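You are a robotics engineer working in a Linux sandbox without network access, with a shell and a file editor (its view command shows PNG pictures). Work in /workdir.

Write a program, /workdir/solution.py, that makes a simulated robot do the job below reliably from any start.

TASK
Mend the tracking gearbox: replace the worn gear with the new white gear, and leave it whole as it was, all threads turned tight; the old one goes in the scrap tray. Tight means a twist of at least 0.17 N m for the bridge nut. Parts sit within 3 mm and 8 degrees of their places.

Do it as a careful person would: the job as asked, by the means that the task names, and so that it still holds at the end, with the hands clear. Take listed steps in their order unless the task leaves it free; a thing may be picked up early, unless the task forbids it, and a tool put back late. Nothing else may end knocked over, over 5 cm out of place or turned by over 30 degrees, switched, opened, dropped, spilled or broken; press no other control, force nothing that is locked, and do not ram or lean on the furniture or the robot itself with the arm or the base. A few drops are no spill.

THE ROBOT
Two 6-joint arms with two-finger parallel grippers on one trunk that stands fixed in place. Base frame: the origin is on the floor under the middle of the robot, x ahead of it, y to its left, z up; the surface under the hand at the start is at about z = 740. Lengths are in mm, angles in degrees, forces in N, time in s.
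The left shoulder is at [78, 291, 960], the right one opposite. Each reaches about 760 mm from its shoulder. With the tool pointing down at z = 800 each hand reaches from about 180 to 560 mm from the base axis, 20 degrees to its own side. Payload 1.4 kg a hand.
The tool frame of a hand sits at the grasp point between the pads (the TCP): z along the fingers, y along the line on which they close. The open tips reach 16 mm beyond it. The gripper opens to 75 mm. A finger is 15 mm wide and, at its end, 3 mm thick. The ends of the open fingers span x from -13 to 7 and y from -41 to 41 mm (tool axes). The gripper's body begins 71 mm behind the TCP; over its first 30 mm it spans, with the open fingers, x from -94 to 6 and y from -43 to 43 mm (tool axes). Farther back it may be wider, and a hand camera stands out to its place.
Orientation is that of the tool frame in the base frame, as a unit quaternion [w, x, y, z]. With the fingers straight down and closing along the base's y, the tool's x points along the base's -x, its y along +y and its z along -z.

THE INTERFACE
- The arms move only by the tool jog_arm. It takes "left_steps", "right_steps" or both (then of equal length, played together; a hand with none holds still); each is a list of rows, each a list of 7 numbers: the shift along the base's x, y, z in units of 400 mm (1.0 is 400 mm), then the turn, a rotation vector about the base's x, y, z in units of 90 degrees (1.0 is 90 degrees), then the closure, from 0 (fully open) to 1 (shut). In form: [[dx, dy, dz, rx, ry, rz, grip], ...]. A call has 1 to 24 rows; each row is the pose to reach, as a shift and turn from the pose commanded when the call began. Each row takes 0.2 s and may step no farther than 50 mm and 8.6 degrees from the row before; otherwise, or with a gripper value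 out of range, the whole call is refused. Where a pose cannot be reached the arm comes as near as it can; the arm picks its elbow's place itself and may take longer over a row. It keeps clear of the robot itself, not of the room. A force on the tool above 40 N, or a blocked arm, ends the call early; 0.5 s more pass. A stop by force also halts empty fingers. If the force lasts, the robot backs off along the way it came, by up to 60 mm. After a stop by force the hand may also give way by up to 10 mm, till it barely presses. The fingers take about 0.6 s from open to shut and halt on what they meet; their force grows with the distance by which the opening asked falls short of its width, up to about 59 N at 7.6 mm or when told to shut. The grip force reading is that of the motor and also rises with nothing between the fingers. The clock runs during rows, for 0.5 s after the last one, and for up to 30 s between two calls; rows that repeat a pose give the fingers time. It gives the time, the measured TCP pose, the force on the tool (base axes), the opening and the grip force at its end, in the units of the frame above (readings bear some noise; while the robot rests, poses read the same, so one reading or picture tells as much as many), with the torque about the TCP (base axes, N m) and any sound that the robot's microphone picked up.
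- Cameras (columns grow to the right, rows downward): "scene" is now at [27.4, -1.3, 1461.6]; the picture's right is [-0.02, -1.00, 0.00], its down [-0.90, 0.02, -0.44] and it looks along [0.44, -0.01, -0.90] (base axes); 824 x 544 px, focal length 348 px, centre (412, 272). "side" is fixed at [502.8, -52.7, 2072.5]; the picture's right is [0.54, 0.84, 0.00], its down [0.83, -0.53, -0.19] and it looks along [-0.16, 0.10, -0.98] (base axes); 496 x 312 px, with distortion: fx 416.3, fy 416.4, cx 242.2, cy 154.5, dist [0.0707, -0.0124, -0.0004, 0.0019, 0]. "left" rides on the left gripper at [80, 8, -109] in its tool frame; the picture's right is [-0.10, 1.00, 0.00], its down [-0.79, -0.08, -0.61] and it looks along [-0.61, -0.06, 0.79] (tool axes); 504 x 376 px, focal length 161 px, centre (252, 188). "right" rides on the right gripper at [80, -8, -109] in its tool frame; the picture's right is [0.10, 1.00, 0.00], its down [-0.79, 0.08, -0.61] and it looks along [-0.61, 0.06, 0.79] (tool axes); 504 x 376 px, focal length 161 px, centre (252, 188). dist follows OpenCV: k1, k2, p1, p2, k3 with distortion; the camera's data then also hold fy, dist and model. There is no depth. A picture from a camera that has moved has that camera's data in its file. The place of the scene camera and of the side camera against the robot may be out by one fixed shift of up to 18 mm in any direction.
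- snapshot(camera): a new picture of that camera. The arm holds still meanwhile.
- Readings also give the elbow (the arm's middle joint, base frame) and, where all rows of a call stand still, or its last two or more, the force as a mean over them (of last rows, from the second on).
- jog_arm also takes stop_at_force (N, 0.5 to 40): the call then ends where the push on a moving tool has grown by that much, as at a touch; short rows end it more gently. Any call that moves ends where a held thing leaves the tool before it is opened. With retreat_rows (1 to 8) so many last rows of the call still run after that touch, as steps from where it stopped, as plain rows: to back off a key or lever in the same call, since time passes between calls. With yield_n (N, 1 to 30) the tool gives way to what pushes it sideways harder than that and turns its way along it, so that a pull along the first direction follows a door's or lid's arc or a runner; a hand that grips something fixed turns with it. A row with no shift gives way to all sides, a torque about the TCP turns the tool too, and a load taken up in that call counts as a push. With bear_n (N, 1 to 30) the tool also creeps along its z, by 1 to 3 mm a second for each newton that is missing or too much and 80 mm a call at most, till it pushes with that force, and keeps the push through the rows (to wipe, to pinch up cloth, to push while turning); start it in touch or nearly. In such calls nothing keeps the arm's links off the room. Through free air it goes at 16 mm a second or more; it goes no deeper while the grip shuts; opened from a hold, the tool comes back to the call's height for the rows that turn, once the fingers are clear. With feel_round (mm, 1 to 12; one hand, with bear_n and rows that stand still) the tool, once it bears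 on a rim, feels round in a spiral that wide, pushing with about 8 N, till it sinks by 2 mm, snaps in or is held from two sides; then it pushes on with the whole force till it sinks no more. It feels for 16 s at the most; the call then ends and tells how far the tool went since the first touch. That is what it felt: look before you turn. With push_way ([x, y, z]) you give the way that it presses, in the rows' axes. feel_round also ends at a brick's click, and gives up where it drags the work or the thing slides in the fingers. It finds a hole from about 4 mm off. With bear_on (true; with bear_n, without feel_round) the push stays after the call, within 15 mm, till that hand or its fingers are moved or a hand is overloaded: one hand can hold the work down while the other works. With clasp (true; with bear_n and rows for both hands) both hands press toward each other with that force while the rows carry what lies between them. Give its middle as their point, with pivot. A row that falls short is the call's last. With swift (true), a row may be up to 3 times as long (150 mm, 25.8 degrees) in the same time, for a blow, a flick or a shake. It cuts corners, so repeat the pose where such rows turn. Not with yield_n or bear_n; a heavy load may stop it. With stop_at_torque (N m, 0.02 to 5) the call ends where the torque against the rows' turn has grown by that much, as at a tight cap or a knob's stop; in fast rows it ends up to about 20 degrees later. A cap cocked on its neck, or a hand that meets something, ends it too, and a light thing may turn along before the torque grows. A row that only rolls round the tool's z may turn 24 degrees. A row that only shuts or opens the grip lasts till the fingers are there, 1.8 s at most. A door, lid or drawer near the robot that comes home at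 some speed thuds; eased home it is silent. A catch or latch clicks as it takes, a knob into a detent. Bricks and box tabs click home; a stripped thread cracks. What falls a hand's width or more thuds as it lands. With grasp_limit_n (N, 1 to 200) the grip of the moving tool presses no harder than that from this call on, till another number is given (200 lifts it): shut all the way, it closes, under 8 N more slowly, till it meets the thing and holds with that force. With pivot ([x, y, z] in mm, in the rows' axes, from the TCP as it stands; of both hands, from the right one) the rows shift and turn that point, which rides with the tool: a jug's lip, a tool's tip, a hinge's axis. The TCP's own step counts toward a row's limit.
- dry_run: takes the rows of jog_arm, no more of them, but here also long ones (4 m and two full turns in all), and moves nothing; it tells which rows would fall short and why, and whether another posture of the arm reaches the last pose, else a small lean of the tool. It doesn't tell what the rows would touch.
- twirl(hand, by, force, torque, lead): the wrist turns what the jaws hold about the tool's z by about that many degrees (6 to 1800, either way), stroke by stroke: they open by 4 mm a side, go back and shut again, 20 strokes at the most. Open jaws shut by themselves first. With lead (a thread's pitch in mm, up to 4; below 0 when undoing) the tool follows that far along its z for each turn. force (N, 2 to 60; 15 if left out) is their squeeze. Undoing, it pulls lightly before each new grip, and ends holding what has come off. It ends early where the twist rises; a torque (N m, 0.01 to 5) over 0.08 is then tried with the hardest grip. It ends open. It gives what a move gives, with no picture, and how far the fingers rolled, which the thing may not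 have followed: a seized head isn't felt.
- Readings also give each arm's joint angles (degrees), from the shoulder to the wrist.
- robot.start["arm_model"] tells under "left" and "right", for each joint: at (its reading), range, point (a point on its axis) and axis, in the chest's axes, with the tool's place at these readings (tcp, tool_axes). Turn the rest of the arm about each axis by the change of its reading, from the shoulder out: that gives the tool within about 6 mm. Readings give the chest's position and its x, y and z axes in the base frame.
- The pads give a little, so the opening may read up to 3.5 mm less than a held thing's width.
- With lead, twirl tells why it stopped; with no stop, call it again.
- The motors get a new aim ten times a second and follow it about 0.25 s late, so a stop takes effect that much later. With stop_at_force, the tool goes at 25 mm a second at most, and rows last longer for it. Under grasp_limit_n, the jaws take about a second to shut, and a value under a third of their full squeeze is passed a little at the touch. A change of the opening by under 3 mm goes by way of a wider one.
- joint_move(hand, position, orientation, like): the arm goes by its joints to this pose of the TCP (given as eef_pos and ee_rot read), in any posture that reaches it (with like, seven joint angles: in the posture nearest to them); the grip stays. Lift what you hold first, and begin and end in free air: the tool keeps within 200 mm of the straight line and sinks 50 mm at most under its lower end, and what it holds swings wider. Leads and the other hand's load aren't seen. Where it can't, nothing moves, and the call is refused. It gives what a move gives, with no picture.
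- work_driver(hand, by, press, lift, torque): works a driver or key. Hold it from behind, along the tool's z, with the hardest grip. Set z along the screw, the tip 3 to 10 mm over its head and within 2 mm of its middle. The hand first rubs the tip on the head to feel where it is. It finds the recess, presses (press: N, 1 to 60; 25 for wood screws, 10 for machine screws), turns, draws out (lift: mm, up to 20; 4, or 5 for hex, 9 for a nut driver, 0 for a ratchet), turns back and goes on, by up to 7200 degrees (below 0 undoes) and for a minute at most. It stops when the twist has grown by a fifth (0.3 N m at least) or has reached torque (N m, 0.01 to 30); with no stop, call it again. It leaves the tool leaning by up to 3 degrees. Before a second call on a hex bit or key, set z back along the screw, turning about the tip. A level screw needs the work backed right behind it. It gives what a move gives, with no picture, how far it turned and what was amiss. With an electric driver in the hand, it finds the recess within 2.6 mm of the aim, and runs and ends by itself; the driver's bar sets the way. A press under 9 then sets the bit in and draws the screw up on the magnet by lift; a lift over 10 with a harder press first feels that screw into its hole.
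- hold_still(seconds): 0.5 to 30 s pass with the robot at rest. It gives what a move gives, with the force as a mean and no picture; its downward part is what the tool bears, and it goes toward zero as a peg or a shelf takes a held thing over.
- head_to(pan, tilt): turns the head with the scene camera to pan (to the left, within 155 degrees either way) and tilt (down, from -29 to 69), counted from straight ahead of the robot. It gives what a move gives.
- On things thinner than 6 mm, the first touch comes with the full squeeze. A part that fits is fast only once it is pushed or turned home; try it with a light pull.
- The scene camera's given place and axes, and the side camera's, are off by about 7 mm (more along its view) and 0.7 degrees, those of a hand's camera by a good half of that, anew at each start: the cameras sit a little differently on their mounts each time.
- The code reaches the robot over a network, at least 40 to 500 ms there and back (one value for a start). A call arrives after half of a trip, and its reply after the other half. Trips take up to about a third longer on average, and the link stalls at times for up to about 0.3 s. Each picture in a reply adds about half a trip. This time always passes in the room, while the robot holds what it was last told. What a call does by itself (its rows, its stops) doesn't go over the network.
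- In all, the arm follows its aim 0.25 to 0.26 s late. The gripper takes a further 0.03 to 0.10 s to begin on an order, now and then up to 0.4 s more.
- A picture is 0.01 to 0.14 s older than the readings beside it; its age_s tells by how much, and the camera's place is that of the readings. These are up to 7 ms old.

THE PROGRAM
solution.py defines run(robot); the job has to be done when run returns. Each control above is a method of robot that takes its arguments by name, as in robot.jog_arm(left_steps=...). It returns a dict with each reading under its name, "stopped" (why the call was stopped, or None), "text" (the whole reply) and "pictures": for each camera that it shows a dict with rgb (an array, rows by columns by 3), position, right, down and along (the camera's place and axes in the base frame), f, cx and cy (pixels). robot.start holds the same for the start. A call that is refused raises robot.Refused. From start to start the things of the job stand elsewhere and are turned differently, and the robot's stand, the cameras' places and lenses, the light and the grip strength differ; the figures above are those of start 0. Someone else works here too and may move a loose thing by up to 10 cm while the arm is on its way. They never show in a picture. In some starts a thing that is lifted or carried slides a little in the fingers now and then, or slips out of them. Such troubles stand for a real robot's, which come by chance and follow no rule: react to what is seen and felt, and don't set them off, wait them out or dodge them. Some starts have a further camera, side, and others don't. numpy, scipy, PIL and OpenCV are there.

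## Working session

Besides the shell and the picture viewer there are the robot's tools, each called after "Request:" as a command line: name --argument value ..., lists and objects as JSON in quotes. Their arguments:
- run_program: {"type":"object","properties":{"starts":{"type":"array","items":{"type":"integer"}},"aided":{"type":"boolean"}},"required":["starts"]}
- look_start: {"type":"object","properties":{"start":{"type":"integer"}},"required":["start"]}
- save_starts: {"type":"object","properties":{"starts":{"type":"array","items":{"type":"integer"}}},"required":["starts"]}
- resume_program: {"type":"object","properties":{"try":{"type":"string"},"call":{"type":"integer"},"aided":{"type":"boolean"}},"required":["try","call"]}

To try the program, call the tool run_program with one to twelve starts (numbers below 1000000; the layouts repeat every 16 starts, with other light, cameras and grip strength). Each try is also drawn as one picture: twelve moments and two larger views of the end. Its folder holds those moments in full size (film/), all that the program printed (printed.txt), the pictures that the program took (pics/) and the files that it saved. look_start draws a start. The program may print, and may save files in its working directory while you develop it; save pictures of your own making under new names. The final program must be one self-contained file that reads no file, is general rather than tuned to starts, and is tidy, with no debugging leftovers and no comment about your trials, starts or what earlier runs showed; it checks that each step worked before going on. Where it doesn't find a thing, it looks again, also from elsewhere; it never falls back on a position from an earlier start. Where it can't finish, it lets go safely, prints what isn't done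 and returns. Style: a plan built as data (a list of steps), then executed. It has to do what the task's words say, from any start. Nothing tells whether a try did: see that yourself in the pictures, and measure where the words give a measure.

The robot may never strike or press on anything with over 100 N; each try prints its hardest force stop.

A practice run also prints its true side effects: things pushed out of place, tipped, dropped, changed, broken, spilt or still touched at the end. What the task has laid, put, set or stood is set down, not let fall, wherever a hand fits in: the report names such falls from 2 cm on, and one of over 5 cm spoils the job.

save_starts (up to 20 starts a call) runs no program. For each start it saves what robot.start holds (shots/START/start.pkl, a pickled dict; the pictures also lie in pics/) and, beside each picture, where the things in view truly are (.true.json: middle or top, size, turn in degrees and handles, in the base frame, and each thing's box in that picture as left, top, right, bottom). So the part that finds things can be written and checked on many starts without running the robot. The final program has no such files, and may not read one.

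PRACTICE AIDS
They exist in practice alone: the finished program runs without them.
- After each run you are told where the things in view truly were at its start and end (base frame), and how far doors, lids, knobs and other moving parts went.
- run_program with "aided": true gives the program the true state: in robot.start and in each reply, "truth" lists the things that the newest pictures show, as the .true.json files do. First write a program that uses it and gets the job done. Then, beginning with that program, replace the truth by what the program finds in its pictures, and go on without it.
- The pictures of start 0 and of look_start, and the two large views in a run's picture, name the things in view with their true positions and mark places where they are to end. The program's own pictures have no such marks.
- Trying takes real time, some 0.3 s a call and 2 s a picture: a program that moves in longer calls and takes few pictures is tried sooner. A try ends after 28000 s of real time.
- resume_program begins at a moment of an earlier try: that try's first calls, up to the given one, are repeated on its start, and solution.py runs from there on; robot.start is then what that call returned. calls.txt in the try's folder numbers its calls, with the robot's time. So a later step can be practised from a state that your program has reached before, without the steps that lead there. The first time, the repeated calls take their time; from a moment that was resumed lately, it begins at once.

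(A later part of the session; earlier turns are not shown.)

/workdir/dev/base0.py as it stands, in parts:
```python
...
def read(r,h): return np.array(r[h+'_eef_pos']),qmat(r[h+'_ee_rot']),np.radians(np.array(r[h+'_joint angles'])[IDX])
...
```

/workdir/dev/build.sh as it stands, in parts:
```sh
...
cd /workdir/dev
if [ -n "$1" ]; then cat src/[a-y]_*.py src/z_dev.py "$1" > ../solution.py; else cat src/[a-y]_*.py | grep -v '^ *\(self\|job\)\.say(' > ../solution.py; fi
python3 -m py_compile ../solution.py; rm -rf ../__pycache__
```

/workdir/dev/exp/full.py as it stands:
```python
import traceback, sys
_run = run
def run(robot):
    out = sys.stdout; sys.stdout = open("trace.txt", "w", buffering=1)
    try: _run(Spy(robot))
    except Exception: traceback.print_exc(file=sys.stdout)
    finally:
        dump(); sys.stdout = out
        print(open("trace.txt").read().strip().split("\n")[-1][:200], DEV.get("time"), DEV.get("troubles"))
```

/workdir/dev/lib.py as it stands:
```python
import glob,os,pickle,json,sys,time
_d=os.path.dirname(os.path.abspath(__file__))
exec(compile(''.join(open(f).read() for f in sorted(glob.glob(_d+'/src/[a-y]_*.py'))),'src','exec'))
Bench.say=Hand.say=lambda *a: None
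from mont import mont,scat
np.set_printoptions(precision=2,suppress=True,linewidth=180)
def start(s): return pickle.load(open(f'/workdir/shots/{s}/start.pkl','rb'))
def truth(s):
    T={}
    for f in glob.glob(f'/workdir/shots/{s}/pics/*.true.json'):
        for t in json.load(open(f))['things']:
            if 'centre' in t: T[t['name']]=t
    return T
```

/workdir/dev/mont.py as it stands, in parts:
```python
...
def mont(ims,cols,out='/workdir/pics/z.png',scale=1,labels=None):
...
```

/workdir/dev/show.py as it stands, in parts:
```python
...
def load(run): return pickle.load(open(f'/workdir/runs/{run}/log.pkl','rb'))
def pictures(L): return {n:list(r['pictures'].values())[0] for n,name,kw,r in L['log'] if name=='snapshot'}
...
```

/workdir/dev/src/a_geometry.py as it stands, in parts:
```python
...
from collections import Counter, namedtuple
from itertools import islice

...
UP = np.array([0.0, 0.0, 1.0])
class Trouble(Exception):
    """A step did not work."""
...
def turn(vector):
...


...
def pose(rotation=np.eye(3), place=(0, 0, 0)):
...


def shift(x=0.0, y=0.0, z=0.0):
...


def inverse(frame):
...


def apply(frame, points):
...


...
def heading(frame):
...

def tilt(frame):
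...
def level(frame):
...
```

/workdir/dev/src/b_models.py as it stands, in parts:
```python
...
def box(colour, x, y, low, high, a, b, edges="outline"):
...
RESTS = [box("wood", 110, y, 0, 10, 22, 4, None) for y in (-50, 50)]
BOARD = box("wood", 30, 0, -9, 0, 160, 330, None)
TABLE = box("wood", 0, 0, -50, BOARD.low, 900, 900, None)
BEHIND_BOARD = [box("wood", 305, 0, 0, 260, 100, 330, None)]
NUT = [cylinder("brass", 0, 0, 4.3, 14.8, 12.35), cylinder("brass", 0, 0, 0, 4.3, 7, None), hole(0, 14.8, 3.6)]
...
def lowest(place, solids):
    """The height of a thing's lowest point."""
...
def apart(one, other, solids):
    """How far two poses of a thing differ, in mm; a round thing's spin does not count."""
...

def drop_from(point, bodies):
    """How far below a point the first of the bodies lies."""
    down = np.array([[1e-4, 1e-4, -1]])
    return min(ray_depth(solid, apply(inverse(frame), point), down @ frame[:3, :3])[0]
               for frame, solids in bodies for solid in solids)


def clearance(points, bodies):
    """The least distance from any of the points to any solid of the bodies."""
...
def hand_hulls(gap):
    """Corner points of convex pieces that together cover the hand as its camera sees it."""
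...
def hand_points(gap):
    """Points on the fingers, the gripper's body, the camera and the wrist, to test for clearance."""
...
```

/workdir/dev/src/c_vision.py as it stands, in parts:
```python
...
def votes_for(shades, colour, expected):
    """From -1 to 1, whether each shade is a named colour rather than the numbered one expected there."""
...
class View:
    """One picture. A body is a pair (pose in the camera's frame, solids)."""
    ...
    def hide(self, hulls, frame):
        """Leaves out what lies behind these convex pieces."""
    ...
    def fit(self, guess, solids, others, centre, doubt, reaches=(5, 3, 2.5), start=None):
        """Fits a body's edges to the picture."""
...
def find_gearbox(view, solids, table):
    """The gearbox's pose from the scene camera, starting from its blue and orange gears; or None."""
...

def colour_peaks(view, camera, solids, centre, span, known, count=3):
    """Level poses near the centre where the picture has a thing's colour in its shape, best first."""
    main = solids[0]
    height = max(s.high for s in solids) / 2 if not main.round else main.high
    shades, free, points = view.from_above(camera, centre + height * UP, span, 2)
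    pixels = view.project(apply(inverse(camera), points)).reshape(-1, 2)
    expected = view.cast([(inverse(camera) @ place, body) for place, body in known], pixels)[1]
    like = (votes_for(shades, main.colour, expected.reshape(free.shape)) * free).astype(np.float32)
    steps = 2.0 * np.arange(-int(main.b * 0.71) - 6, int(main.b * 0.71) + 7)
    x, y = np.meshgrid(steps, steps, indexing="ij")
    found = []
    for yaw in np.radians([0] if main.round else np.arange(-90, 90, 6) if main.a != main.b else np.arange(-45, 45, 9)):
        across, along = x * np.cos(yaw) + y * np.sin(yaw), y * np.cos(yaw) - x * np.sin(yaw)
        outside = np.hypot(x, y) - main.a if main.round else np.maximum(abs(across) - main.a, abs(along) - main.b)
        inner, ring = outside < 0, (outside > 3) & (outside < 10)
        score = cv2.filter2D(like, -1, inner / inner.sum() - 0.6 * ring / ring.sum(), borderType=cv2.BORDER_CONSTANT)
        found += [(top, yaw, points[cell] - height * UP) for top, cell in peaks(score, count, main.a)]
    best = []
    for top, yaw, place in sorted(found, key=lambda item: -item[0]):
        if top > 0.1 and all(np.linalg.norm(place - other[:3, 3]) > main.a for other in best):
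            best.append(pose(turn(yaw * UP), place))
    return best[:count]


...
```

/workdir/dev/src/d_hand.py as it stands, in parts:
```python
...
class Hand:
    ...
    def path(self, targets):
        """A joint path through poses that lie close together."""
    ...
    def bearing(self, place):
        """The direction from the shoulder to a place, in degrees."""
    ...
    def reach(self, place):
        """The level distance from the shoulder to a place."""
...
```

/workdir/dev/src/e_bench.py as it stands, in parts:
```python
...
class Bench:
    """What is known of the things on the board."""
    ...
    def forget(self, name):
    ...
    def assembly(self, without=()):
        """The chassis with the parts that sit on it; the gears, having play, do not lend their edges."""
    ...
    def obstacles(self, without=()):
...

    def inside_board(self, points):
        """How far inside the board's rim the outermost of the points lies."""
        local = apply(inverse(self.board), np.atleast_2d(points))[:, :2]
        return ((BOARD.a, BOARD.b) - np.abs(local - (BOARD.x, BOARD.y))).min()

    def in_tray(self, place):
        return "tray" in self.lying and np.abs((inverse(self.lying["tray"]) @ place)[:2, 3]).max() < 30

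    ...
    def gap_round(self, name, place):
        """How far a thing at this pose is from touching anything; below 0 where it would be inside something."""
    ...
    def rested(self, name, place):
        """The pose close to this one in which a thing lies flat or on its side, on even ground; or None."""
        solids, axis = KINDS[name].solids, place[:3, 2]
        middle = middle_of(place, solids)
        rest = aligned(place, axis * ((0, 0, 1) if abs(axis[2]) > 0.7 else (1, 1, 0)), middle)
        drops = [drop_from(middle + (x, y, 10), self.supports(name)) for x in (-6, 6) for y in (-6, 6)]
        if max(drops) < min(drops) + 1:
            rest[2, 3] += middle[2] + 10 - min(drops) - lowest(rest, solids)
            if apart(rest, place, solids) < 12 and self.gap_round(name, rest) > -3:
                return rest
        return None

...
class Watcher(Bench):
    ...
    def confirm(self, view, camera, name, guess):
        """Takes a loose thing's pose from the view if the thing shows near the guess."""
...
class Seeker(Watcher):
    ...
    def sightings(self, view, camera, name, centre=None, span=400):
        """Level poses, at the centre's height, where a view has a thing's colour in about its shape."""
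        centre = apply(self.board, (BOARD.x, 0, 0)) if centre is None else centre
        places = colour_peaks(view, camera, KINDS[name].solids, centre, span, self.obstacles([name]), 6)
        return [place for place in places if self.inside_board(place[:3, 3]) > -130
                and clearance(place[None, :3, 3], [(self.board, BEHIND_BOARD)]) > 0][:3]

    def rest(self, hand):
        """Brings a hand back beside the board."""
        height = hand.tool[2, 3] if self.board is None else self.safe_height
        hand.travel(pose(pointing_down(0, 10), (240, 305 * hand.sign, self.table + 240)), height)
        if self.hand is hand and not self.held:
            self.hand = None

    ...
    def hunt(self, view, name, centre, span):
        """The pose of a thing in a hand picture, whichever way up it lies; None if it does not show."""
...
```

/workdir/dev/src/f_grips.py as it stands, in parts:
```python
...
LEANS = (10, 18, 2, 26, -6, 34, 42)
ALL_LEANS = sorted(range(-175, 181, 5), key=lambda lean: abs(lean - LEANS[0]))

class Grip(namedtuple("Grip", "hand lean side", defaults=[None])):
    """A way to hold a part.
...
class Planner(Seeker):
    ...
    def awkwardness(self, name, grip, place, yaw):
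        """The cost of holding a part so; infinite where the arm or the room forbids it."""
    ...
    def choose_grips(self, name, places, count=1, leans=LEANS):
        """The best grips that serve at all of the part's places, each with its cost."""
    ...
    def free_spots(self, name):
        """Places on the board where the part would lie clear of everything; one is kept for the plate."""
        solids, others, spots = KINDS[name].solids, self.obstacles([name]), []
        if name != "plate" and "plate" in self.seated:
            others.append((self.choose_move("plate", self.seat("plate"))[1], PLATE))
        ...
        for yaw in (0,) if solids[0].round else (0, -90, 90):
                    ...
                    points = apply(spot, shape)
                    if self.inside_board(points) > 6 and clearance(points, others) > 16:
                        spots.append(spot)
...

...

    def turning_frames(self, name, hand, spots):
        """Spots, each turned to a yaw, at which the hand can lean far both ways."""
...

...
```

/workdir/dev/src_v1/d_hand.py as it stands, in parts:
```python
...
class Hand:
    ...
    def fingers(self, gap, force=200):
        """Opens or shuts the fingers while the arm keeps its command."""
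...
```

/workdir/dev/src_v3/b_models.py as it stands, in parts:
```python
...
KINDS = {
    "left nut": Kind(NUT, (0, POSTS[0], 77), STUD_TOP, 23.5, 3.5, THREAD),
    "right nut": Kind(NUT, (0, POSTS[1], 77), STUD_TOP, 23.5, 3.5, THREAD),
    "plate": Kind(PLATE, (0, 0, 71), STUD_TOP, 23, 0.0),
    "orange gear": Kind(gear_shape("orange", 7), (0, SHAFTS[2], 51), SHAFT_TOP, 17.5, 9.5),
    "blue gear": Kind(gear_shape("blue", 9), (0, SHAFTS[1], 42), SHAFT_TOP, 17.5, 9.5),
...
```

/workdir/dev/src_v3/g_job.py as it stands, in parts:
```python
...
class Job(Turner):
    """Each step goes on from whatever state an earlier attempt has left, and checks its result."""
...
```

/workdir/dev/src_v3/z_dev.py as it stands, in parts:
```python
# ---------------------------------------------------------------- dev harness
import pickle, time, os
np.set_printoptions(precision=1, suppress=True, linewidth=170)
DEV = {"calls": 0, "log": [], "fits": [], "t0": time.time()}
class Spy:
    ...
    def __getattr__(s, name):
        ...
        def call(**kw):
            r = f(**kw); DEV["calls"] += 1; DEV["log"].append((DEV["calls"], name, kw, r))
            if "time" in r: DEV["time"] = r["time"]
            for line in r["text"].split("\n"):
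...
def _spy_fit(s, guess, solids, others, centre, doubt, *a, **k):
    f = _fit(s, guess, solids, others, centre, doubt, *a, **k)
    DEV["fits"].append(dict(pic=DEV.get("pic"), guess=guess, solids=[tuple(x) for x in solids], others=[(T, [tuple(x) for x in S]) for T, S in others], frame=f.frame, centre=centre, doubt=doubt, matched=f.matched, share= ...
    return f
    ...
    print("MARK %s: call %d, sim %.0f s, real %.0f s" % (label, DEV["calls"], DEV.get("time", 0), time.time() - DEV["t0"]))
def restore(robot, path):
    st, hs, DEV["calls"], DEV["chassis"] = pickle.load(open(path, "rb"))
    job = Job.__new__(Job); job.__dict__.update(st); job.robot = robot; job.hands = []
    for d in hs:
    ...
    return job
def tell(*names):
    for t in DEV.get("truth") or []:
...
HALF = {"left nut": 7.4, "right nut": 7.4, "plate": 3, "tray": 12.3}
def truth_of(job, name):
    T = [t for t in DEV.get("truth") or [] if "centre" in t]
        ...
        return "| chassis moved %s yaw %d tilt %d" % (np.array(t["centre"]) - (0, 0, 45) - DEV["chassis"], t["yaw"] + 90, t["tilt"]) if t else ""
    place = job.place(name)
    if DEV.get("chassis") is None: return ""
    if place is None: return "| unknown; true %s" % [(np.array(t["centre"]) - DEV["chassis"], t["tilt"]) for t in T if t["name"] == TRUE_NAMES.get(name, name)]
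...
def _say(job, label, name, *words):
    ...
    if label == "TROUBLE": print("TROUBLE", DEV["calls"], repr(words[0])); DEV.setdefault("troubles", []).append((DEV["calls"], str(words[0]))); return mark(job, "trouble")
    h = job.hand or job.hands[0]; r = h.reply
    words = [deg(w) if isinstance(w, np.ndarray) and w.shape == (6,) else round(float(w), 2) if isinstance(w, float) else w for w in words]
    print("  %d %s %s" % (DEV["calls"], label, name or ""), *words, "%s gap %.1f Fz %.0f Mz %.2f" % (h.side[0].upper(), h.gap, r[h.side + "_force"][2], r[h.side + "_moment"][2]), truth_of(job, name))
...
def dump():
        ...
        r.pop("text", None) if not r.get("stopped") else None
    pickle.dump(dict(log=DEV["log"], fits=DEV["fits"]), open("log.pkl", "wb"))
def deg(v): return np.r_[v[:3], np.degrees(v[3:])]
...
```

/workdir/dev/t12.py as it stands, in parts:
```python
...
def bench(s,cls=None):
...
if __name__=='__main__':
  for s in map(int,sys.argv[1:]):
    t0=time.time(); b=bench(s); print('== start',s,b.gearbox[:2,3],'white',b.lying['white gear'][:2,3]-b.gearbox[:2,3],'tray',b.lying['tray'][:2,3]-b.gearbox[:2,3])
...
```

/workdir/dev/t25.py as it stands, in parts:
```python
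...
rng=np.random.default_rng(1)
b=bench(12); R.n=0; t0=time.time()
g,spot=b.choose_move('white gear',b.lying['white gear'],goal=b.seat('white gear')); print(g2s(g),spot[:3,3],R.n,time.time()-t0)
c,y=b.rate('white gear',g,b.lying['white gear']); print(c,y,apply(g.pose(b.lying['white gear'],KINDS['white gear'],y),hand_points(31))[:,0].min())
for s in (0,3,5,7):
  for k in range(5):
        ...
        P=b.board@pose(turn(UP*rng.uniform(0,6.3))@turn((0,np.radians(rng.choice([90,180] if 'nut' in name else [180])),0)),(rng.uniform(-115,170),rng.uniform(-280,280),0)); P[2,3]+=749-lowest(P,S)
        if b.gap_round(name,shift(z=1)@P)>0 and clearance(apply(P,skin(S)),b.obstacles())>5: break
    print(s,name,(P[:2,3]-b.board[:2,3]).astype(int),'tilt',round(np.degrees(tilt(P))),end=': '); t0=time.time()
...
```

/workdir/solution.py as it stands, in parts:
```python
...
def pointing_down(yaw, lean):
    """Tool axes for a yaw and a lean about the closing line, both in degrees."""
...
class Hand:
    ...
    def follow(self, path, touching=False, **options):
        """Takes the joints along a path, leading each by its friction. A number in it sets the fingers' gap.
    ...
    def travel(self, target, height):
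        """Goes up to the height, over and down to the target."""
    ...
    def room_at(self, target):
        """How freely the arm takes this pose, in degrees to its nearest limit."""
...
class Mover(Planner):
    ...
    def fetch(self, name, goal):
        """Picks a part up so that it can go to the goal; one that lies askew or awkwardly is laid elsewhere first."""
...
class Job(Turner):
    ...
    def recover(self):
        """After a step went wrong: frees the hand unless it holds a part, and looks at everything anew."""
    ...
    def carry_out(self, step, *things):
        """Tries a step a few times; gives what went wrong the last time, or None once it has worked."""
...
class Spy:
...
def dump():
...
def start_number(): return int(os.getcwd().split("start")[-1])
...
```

```bash
cd /workdir/dev; python3 - <<'EOF'
p='src/f_grips.py'; s=open(p).read()
a=s.index("    def turning_frames(")
s=s[:a]+'''    def turning_frame(self, name, hand, spots):
        """A spot, turned to a yaw, at which the hand can lean far both ways; or None."""
        best = (np.inf, None)
        for spot in sorted(spots, key=lambda spot: abs(hand.reach(spot) - 310))[:120:2]:
            for yaw in hand.bearing(spot) + np.array([-80, 80, -70, 70, -90, 90]):
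                cost = self.awkwardness(name, Grip(hand, -40), spot, yaw)
                cost += self.awkwardness(name, Grip(hand, 45), spot, yaw) if cost < best[0] else 0
                if cost < best[0]:
                    best = (cost, pose(turn(np.radians(yaw) * UP), spot[:3, 3]))
            if best[0] < 25:
                break
        return best[1]

    def choose_turn(self, name, source, held_by, spots):
        """For a round part that no ordinary grip stands up: another grip, and a resting pose as near upright as can be."""
        solids = KINDS[name].solids
        grips = [held_by] if held_by else [grip for _, grip in self.choose_grips(name, [source], 40, ALL_LEANS)]
        frames = {hand: self.turning_frame(name, hand, spots) for hand in {grip.hand for grip in grips} if solids[0].round}
        for rest, off, sign, grip in product((0, 90, 180), (0, -5, 5, -10, 10, -15), (1, -1), grips):
            frame = frames.get(grip.hand)
            if frame is not None:
                place = frame @ pose(turn((0, sign * np.radians(rest + off), 0)))
                place[2, 3] += frame[2, 3] - lowest(place, solids)
                if self.awkwardness(name, grip, place, np.degrees(heading(frame))) < np.inf:
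                    return grip, place
        raise Trouble(f"the {name} cannot be moved to a free spot")


'''
s=s.replace("ALL_LEANS = sorted(range(-175, 181, 5), key=lambda lean: abs(lean - LEANS[0]))","ALL_LEANS = range(-175, 181, 5)")
open(p,'w').write(s)
p='src/a_geometry.py'; s=open(p).read()
s=s.replace("import islice","import product")
open(p,'w').write(s)
p='t25.py'; s=open(p).read()
a=s.index("b=bench(12)"); b=s.index("for s in")
s=s[:a]+s[b:]
s=s.replace("(0,3,5,7)","map(int,sys.argv[1:])").replace("obstacles())>5","obstacles())>15")
open(p,'w').write(s)
EOF
(timeout 500 python3 -u t25.py 0 3 5 > /tmp/a.txt 2>&1 &) ; timeout 500 python3 -u t25.py 7 11 2; sleep 5; cat /tmp/a.txt
```

```text
7 right nut [-73 251] tilt 180: left lean 140 side None -> [-81 260] 90; left lean 50 side None -> [-81 260] 0;  13s
7 white gear [  5 183] tilt 180: left lean 135 side None -> [-57 200] 90; left lean 55 side None -> [-57 200] 5;  14s
7 right nut [-21 161] tilt 180: left lean -130 side None -> [-81 260] 90; left lean 45 side None -> [-81 260] 0;  14s
7 white gear [159 125] tilt 180: left lean -135 side None -> [-57 200] 90; left lean -50 side None -> [-57 200] 5;  12s
7 right nut [ -36 -190] tilt 180: right lean -130 side None -> [-105 -280] 90; left lean -40 side None -> [-81 260] 0;  13s
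11 right nut [-81  69] tilt 90: left lean 105 side None -> [-105  260] 90; left lean 50 side None -> [-105  240] 0;  20s
11 white gear [ 59 233] tilt 180: left lean -135 side None -> [-93 240] 90; left lean 42 side None -> [-93 240] 0;  15s
11 right nut [124   5] tilt 180: FAIL the right nut cannot be moved to a free spot 7s
11 white gear [ 79 160] tilt 180: left lean -135 side None -> [-93 240] 90; left lean 42 side None -> [-93 240] 0;  17s
11 right nut [130 210] tilt 180: left lean -130 side None -> [-105  240] 90; left lean 45 side None -> [-105  240] 0;  20s
2 right nut [-112   81] tilt 180: left lean 140 side None -> [-105  280] 90; left lean 50 side None -> [-105  280] 0;  11s
2 white gear [ 123 -122] tilt 180: right lean -135 side None -> [ -93 -280] 90; right lean 42 side None -> [ -69 -280] 0;  10s
2 right nut [ 67 170] tilt 90: left lean 90 side None -> [-105  280] 90; left lean 50 side None -> [-105  280] 0;  8s
2 white gear [ 76 234] tilt 180: left lean 145 side None -> [-93 280] 90; left lean 42 side None -> [-69 280] 0;  10s
2 right nut [  73 -142] tilt 90: FAIL the right nut cannot be moved to a free spot 4s
0 right nut [-73 251] tilt 180: left lean 140 side None -> [ -9 260] 90; left lean 50 side None -> [ -9 260] 0;  14s
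0 white gear [  5 183] tilt 180: left lean 135 side None -> [-21 260] 90; left lean 42 side None -> [ 15 280] 0;  13s
0 right nut [-21 161] tilt 180: left lean -130 side None -> [ -9 260] 90; left lean 45 side None -> [ -9 260] 0;  15s
0 white gear [159 125] tilt 180: left lean -135 side None -> [-21 260] 90; left lean 42 side None -> [ 15 280] 0;  13s
0 right nut [ -36 -190] tilt 180: right lean -130 side None -> [-105 -160] 90; right lean -45 side None -> [-105 -160] 5;  20s
3 right nut [-81  69] tilt 90: left lean 105 side None -> [-105  260] 90; left lean 50 side None -> [-105  260] 0;  19s
3 white gear [ 59 233] tilt 180: left lean -135 side None -> [-93 220] 90; left lean -45 side None -> [-93 220] 0;  21s
3 right nut [124   5] tilt 180: FAIL the right nut cannot be moved to a free spot 8s
3 white gear [  99 -197] tilt 180: FAIL the white gear cannot be moved to a free spot 11s
3 right nut [ 109 -172] tilt 90: FAIL the right nut cannot be moved to a free spot 5s
5 right nut [-112   81] tilt 180: left lean 140 side None -> [-21 240] 90; left lean 50 side None -> [-21 240] 0;  18s
5 white gear [ 123 -122] tilt 180: right lean -135 side None -> [  75 -240] 90; right lean 42 side None -> [  39 -240] 0;  15s
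5 right nut [114 259] tilt 180: left lean 140 side None -> [-21 240] 90; left lean 50 side None -> [-21 240] 0;  17s
5 white gear [ 22 221] tilt 180: 
```

```bash
cd /workdir/dev; pkill -f t25.py; cat /tmp/a.txt | tail -2
python3 - <<'EOF'
p='src/z_dev.py'; s=open(p).read()
s=s.replace('''DEV = {"calls": 0, "log": [], "fits": [], "t0": time.time()}''','''DEV = {"calls": 0, "log": [], "fits": [], "hunts": [], "t0": time.time()}''')
s=s.replace('''            r = f(**kw); DEV["calls"] += 1; DEV["log"].append((DEV["calls"], name, kw, r))
''','''            fumble = name == "jog_arm" and DEV.get("fumble") and DEV["fumble"](kw)
            r = f(**kw); DEV["calls"] += 1; DEV["log"].append((DEV["calls"], name, kw, r))
            if fumble: r["stopped"] = "own drop"; print("FUMBLE", DEV["calls"], fumble)
            if name == "dry_run": return r
''')
s=s.replace('''    DEV["fits"].append(''','''    if sys._getframe(2).f_code.co_name != "hunt" and sys._getframe(3).f_code.co_name != "hunt": DEV["fits"].append(''')
s=s.replace("import pickle, time, os","import pickle, time, os, sys")
s=s.replace('''    h = job.hand or job.hands[0]; r = h.reply
    words =''','''    if label == "hunt":
        view, centre, span, options = words; score, place = max(options, key=lambda o: o[0])
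        DEV["hunts"].append(dict(pic=DEV["pic"], name=name, centre=centre, span=span, free=np.packbits(view.free > .5), camera=job.hand.camera, truth=DEV.get("truth"), chassis=DEV.get("chassis"), options=options,
                                 state={k: copy.deepcopy(getattr(job, k)) for k in ("board", "gearbox", "seated", "lying")}))
        if place is None: return print("  %d hunt %s span %d nothing; best %s" % (DEV["calls"], name, span, sorted(round(o[0], 2) for o in options[1:])[-1:]), truth_of(job, name))
        rivals = [o[0] for o in options[1:] if apart(o[1], place, KINDS[name].solids) > 10]
        return print("  %d hunt %s span %d score %.2f rival %.2f" % (DEV["calls"], name, span, score, max(rivals + [0])), truth_of(job, name, place))
    h = job.hand or job.hands[0]; r = h.reply
    words =''')
s=s.replace("import pickle, time, os, sys","import pickle, time, os, sys, copy")
s=s.replace("def truth_of(job, name):","def truth_of(job, name, place=None):").replace("    place = job.place(name)\n    if DEV","    place = job.place(name) if place is None else place\n    if DEV")
s=s.replace('fits=DEV["fits"])','fits=DEV["fits"], hunts=DEV["hunts"])')
s=s.replace("    job = Job.__new__(Job); job.__dict__.update(st);","    job = Job.__new__(Job); job.hints = {}; job.__dict__.update(st);")
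open(p,'w').write(s)
EOF
cat > t27.py <<'EOF'
from lib import *
import glob
def check(pic,T,label):
    class R: pass
    r=R(); r.start=start(0); b=Job(r); b.gearbox=np.eye(4)
    v=View(pic); fit=find_gearbox(v,b.assembly(),740)
    if not fit: print(label,'no gearbox'); return
    b.board=b.gearbox=level(v.given@fit.frame); cam=b.gearbox@inverse(fit.frame); out=[]
    o=np.array(T['gearbox chassis']['centre'])-(0,0,45)
    for name,tn in (('tray','scrap tray'),('white gear','white gear')):
        H=b.sightings(v,cam,name); k=next((i for i,g in enumerate(H) if b.confirm(v,cam,name,g)),None)
        if tn not in T: out.append('-'); continue
        c=np.array(T[tn]['centre'])-o
        if k is None: out.append('%s NOT confirmed; hints %s'%(name,[((inverse(b.gearbox)@g)[:2,3]-c[:2]).astype(int) for g in H]))
        else: out.append('%s #%d err %s tilt %d/%d'%(name,k,np.round(apply(inverse(b.gearbox)@b.lying[name],(0,0,12.3 if name=='tray' else 9))-c),np.degrees(tilt(b.lying[name])),T[tn]['tilt']))
    print(label,out)
for d in sorted(glob.glob('/workdir/runs/01[23]_start*')):
    L=pickle.load(open(d+'/log.pkl','rb'))['log']
    n,_,kw,r=[x for x in L if x[1]=='snapshot'][0]
    check(r['pictures']['scene'],{t['name']:t for t in r['truth'] if 'centre' in t},d[-11:])
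EOF
time timeout 550 python3 -u t27.py
```

```text
5 white gear [ 22 221] tilt 180: left lean 135 side None -> [-21 240] 90; left lean 42 side None -> [  3 220] 0;  12s
5 right nut [  53 -266] tilt 180: right lean 140 side None -> [  39 -280] 90; right lean 50 side None -> [  39 -280] 0;  17s
/012_start0 ['tray #0 err [1. 0. 0.] tilt 0/0', 'white gear #0 err [1. 0. 0.] tilt 0/0']
/012_start1 ['tray #0 err [0. 0. 0.] tilt 0/0', 'white gear #0 err [ 1. -0.  0.] tilt 0/0']
012_start11 ['tray #0 err [-1. -0.  0.] tilt 0/0', 'white gear #0 err [-0.  0.  1.] tilt 18/20']
012_start12 ['tray #0 err [1. 0. 0.] tilt 0/0', 'white gear #0 err [0. 1. 1.] tilt 15/20']
012_start13 ['tray #0 err [ 0. -0.  0.] tilt 0/0', 'white gear #0 err [ 4. -0. -7.] tilt 0/17']
/012_start2 ['tray #0 err [ 1. -1.  0.] tilt 0/0', 'white gear #0 err [ 2. -1.  0.] tilt 0/0']
/012_start3 ['tray #0 err [1. 0. 0.] tilt 0/0', 'white gear #0 err [ 0. -0.  1.] tilt 16/19']
/012_start4 ['tray #0 err [ 0. -0.  0.] tilt 0/0', 'white gear #0 err [0. 0. 0.] tilt 0/0']
/012_start5 ['tray #0 err [-0. -0.  0.] tilt 0/0', 'white gear NOT confirmed; hints []']
/012_start6 ['tray #0 err [-0.  0.  0.] tilt 0/0', 'white gear #0 err [ 1. -0.  0.] tilt 0/0']
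/012_start8 ['tray #0 err [1. 1. 0.] tilt 0/0', 'white gear #0 err [ 0. -0. -0.] tilt 0/0']
/012_start9 ['tray #0 err [ 2. -1.  0.] tilt 0/0', 'white gear #0 err [0. 0. 0.] tilt 0/0']
013_start19 ['tray #0 err [-0. -0.  0.] tilt 0/0', 'white gear #0 err [1. 0. 1.] tilt 15/19']
013_start20 ['tray #0 err [ 1. -0.  0.] tilt 0/0', 'white gear #0 err [0. 0. 0.] tilt 0/0']
013_start23 ['tray #0 err [ 1. -1.  0.] tilt 0/0', 'white gear #0 err [ 0. -1. -0.] tilt 0/0']
013_start25 ['tray #0 err [ 1. -1.  0.] tilt 0/0', 'white gear #0 err [0. 1. 0.] tilt 0/0']
013_start26 ['tray #0 err [ 0. -2.  0.] tilt 0/0', 'white gear #0 err [0. 0. 0.] tilt 0/0']
013_start27 ['tray #0 err [0. 0. 0.] tilt 0/0', 'white gear #0 err [0. 0. 1.] tilt 18/20']
013_start28 ['tray #0 err [1. 1. 0.] tilt 0/0', 'white gear #0 err [0. 0. 1.] tilt 17/20']
013_start29 ['tray #0 err [ 0. -0.  0.] tilt 0/0', 'white gear #0 err [ 4. -0. -7.] tilt 0/17']
013_start30 ['tray #0 err [-0.  0.  0.] tilt 0/0', 'white gear #0 err [1. 1. 0.] tilt 0/0']
013_start31 ['tray #0 err [ 0. -0.  0.] tilt 0/0', 'white gear #0 err [1. 0. 0.] tilt 0/0']
013_start32 ['tray #0 err [2. 1. 0.] tilt 0/0', 'white gear #0 err [2. 1. 0.] tilt 0/0']
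013_start37 ['tray #0 err [0. 0. 0.] tilt 0/0', 'white gear #0 err [ 2. -1.  0.] tilt 0/0']
real	1m36.651s
user	1m32.680s
sys	0m4.097s
```

```bash
cd /workdir/dev; python3 - <<'EOF'
p='src/b_models.py'; s=open(p).read()
s=s.replace('BOARD = box("wood", 30, 0, -9, 0, 160, 330, None)','BOARD = box("wood", 30, 0, -50, 0, 160, 330, None)').replace('box("wood", 0, 0, -50, BOARD.low, 900, 900, None)','box("wood", 0, 0, -50, -9, 900, 900, None)')
open(p,'w').write(s)
p='src/e_bench.py'; s=open(p).read()
s=s.replace("self.gap_round(name, rest) > -3:","self.gap_round(name, shift(z=1.5) @ rest) > -1:")
open(p,'w').write(s)
EOF
head -8 ../runs/012_start5/trace.txt | cut -c1-170; python3 - <<'EOF'
import sys; sys.path.insert(0,'/workdir/dev')
from show import *
ims=[]
for run in ('012_start5','013_start37'):
    L=load(run); P=pictures(L); n=min(P); print(n,[t for t in [x for x in L['log'] if x[0]==n][0][3]['truth'] if 'white' in t['name']])
    ims.append(Image.fromarray(np.asarray(P[n]['rgb'],np.uint8)).crop((230,130,630,400)))
mont(ims,2)
EOF
```

```text
  3 confirm tray True 93 0.95 L gap 75.1 Fz 2 Mz 0.03 | true [ -67 -255   12] yaw 87 tilt 0 err [-0.3 -0.   0.2] mytilt 0.1
  3 confirm white gear False 51 0.45 L gap 75.1 Fz 2 Mz 0.03 | unknown; true [(array([95.,  2.,  9.]), 0)]
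  3 confirm white gear False 32 0.28 L gap 75.1 Fz 2 Mz 0.03 | unknown; true [(array([95.,  2.,  9.]), 0)]
MARK 0 find the gearbox: call 3, sim 5 s, real 8 s
  5 true  359 0.79 [ 1.8 -6.5 13.7 -0.9 -0.6  1.4] R gap 75.1 Fz -0 Mz 0.04 | chassis moved [0. 0. 0.] yaw 0 tilt 0
  7 true  413 0.8 [ 1.3 -0.7 -0.9 -0.3  0.2 -0.1] R gap 75.1 Fz -0 Mz -0.06 | chassis moved [0. 0. 0.] yaw 0 tilt 0
  9 true  408 0.82 [-1.1  0.7  0.8 -0.5 -0.1 -0. ] R gap 75.1 Fz -0 Mz 0.06 | chassis moved [0. 0. 0.] yaw 0 tilt 0
  11 true  274 0.88 [1.2 0.3 2.3 0.2 0.3 0.1] R gap 75.1 Fz 1 Mz -0.01 | chassis moved [0. 0. 0.] yaw 0 tilt 0
3 [{'name': 'white gear', 'centre': [470.0, -38.0, 758.0], 'size': [54.0, 54.0, 18.0], 'yaw': -60.0, 'tilt': 0, 'foot_top_z': [749.0, 767.0]}]
5 [{'name': 'white gear', 'centre': [470.0, -38.0, 758.0], 'size': [54.0, 54.0, 18.0], 'yaw': -60.0, 'tilt': 0, 'foot_top_z': [749.0, 767.0]}]
```

View /workdir/pics/z.png

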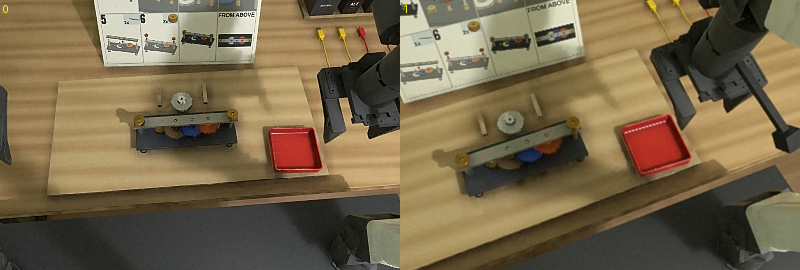

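```bash
cd /workdir/dev; python3 - <<'EOF'
p='src/c_vision.py'; s=open(p).read()
s=s.replace('''def colour_peaks(view, camera, solids, centre, span, known, count=3):
    """Level poses near the centre where the picture has a thing's colour in its shape, best first."""''','''def colour_peaks(view, camera, solids, centre, span, known, board, count=3):
    """Level poses near the centre and round the board where the picture has a thing's colour in its shape."""''')
s=s.replace('''    like = (votes_for(shades, main.colour, expected.reshape(free.shape)) * free).astype(np.float32)
''','''    like = (votes_for(shades, main.colour, expected.reshape(free.shape)) * free).astype(np.float32)
    like[inside(SURROUNDS, board, points) < 0] = 0
''')
open(p,'w').write(s)
p='src/b_models.py'; s=open(p).read()
s=s.replace('''BEHIND_BOARD =''','''SURROUNDS = box("wood", -35, 0, -50, 0, 235, 460, None)  # where a fallen part is sought
BEHIND_BOARD =''')
s=s.replace('''def drop_from(''','''def inside(solid, frame, points):
    """How far inside a box's rim each point lies, as seen from above."""
    return ((solid.a, solid.b) - np.abs(apply(inverse(frame), points)[..., :2] - (solid.x, solid.y))).min(-1)


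def drop_from(''')
open(p,'w').write(s)
p='src/e_bench.py'; s=open(p).read()
a=s.index("    def inside_board("); b=s.index("    def in_tray(")
s=s[:a]+s[b:]
a=s.index("        places = colour_peaks("); b=s.index("    def rest(self")
s=s[:a]+"        return colour_peaks(view, camera, KINDS[name].solids, centre, span, self.obstacles([name]), self.board)\n\n"+s[b:]
open(p,'w').write(s)
p='src/f_grips.py'; s=open(p).read()
s=s.replace("self.inside_board(points) > 6","inside(BOARD, self.board, points).min() > 6")
open(p,'w').write(s)
EOF
grep -n inside_board src/*; sed -i "s#01\[23\]_start\*#'+sys.argv[1]+'#" t27.py; for r in 012_start5 012_start13 013_start29 012_start11; do python3 t27.py $r; done
cat > exp/drop.py <<'EOF'
import traceback
def drop_somewhere(job, name, rng, mode):
    """Own practice drop: carries the part somewhere and opens the fingers."""
    job.fetch(name, job.place(name)); hand = job.hand
    for _ in range(200):
        x, y = (rng.uniform(-25, 25), rng.uniform(-115, 115)) if mode == "box" else (rng.uniform(-95, 60), rng.uniform(-230, 230))
        if name == "plate": x, y = x, y * 0.5
        P = job.board @ shift(x, y, 0)
        if mode != "box" and clearance(P[None, :3, 3] + 20 * UP, job.obstacles()) < 25: continue
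        lean = rng.uniform(-35, 45) if name != "plate" else job.grip.lean
        yaw = hand.bearing(P) + rng.uniform(-90, 90) if name != "plate" else np.degrees(heading(hand.tool)) + rng.uniform(-15, 15)
        T = pose(pointing_down(yaw, lean), P[:3, 3] + UP * (145 if mode == "box" else rng.uniform(110, 145)))
        if hand.room_at(T) > 8 and apply(T, hand_points(40))[:, 0].min() > 180 and clearance(apply(T, hand_points(40)), job.obstacles()) > 30: break
    hand.travel(T, job.safe_height); hand.follow([70.0]); hand.follow([0.0]); job.robot.hold_still(seconds=1.0)
    print("DROPPED", DEV["calls"], name, mode, (x, y), "lean", lean)
def main(robot):
    job = Job(robot); n = start_number(); rng = np.random.default_rng(n)
    def do(*step):
        t = job.carry_out(*step); print("RESULT", step[0].__name__, step[1:], t, DEV["calls"], DEV.get("time")); return t
    do(Job.survey)
    name = ("right nut", "white gear", "right nut", "plate")[n % 4] if n % 12 != 7 else "white gear"
    for part in {"right nut": ["right nut"], "white gear": ["white gear"], "plate": ["right nut", "left nut", "plate"]}[name]:
        if do(Job.take_off, part): return
    for k in range(8):
        if DEV["time"] > 800: break
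        try: drop_somewhere(job, name, rng, "box" if k % 3 == 2 else "board")
        except Trouble as e: print("could not drop", e)
        job.recover()
        if do(Job.take_off, name): return
        print("NOW", truth_of(job, name))
def run(robot):
    out = sys.stdout; sys.stdout = open("trace.txt", "w", buffering=1)
    try: main(Spy(robot))
    except Exception: traceback.print_exc(file=sys.stdout)
    finally:
        dump(); sys.stdout = out
        T = open("trace.txt").read()
        print(T.count("DROPPED"), "drops", T.count("NOW"), "ok;", T.strip().split("\n")[-1][:150], [t[1][-30:] for t in DEV.get("troubles", [])])
EOF
./build.sh exp/drop.py; python3 -m pyflakes ../solution.py 2>&1 | head
```

```text
/012_start5 ['tray #0 err [-0. -0.  0.] tilt 0/0', 'white gear #0 err [ 3. -1.  0.] tilt 0/0']
012_start13 ['tray #0 err [ 0. -0.  0.] tilt 0/0', 'white gear #0 err [-1.  0.  2.] tilt 15/17']
013_start29 ['tray #0 err [ 0. -0.  0.] tilt 0/0', 'white gear #0 err [-1.  0.  2.] tilt 14/17']
012_start11 ['tray #0 err [-1. -0.  0.] tilt 0/0', 'white gear #0 err [-0.  0.  1.] tilt 18/20']
python3.13: No module named pyflakes
```

```bash
cd /workdir/dev; cat > t28.py <<'EOF'
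from show import *
src=open('src/z_dev.py').read(); exec(src[src.index('def restore'):src.index('def tell')]); DEV={}
L=load('013_start29'); P=pictures(L)
for n in (503,512,525,535):
    job=restore(None,f'/workdir/runs/013_start29/state_{n}.pkl'); h=job.hand
    v=View(P[n]); v.hide(hand_hulls(h.gap),inverse(h.mount)); job.forget('left nut')
    opts=[]; Bench.say=lambda s,l,name,*w: opts.extend(w[-1]) if l=='hunt' else None
    t0=time.time(); p=job.hunt(v,'left nut',job.board[:3,3],400)
    T=[t for t in [x for x in L['log'] if x[0]==n][0][3]['truth'] if 'centre' in t]
    o=np.array([t for t in T if 'chassis' in t['name']][0]['centre'])-(0,0,45)
    print(n,'%.1fs'%(time.time()-t0),[(np.array(t['centre'])-o,t['yaw'],t['tilt']) for t in T if 'nut' in t['name']])
    for s,p in sorted(opts[1:],key=lambda o:-o[0])[:7]: print('   %.2f'%s,apply(inverse(job.gearbox)@p,(0,0,7.4)),p[:3,2])
EOF
python3 t28.py
```

```text
503 2.5s [(array([-27., 217.,  13.]), -1.0, 90), (array([ -83., -161.,    7.]), 48.0, 0)]
   1.58 [-25.3  216.43  12.28] [ 0.09  1.   -0.  ]
   1.58 [-25.25 216.52  12.24] [ 0.08  1.   -0.  ]
   1.57 [-25.27 216.47  12.26] [ 0.08  1.   -0.  ]
   1.44 [-25.01 221.25  12.29] [-0.04 -1.    0.  ]
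   1.44 [-25.02 221.27  12.29] [-0.03 -1.    0.  ]
   1.16 [-21.7  216.93   9.01] [-0.48  0.8  -0.37]
   1.04 [-22.41 221.34   9.6 ] [-0.28 -0.66 -0.7 ]
512 2.6s [(array([-27., 217.,  13.]), -1.0, 90), (array([ -83., -161.,    7.]), 48.0, 0)]
   1.61 [-24.72 217.03  12.3 ] [ 0.05  1.   -0.  ]
   1.61 [-24.95 216.85  12.34] [ 0.11  0.99 -0.  ]
   1.61 [-24.68 217.    12.31] [ 0.05  1.   -0.  ]
   1.42 [-24.51 221.43  12.31] [-0.01 -1.    0.  ]
   1.37 [-21.54 214.52   9.72] [ 0.06  0.93 -0.35]
   0.63 [-11.36 214.52  12.31] [-0.02  1.    0.  ]
   0.57 [-13.17 210.05  12.37] [ 0.85  0.52 -0.  ]
525 2.6s [(array([-27., 217.,  13.]), -1.0, 90), (array([ -83., -161.,    7.]), 48.0, 0)]
   1.61 [-25.52 217.09  12.17] [ 0.13  0.99 -0.  ]
   1.50 [-24.78 221.49  12.31] [-0.06 -1.   -0.  ]
   1.32 [-22.03 213.81   9.48] [ 0.07  0.92 -0.38]
   1.19 [-21.73 218.06   8.85] [-0.45 -0.72 -0.52]
   0.19 [-0.34 78.76 44.41] [ 0.35 -0.82  0.44]
   0.13 [ 1.36 78.84 46.28] [ 0.73 -0.48  0.49]
   0.12 [-5.13 70.35 45.8 ] [ 0.77 -0.26  0.59]
535 2.2s [(array([-27., 217.,  13.]), -1.0, 90), (array([ -83., -161.,    7.]), 48.0, 0)]
   1.54 [-24.46 217.09  12.27] [ 0.02  1.   -0.  ]
   1.54 [-24.4  217.09  12.27] [ 0.02  1.   -0.  ]
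   1.39 [-24.36 221.4   12.25] [-0.01 -1.   -0.  ]
   1.28 [-22.9  214.3   11.38] [ 0.08  0.92 -0.38]
   0.91 [-19.13 219.19   7.34] [ 0. -0. -1.]
   0.78 [-20.29 221.46   9.62] [-0.25 -0.81 -0.53]
   0.53 [-19.78  90.56  42.97] [-0.96 -0.29 -0.  ]
```

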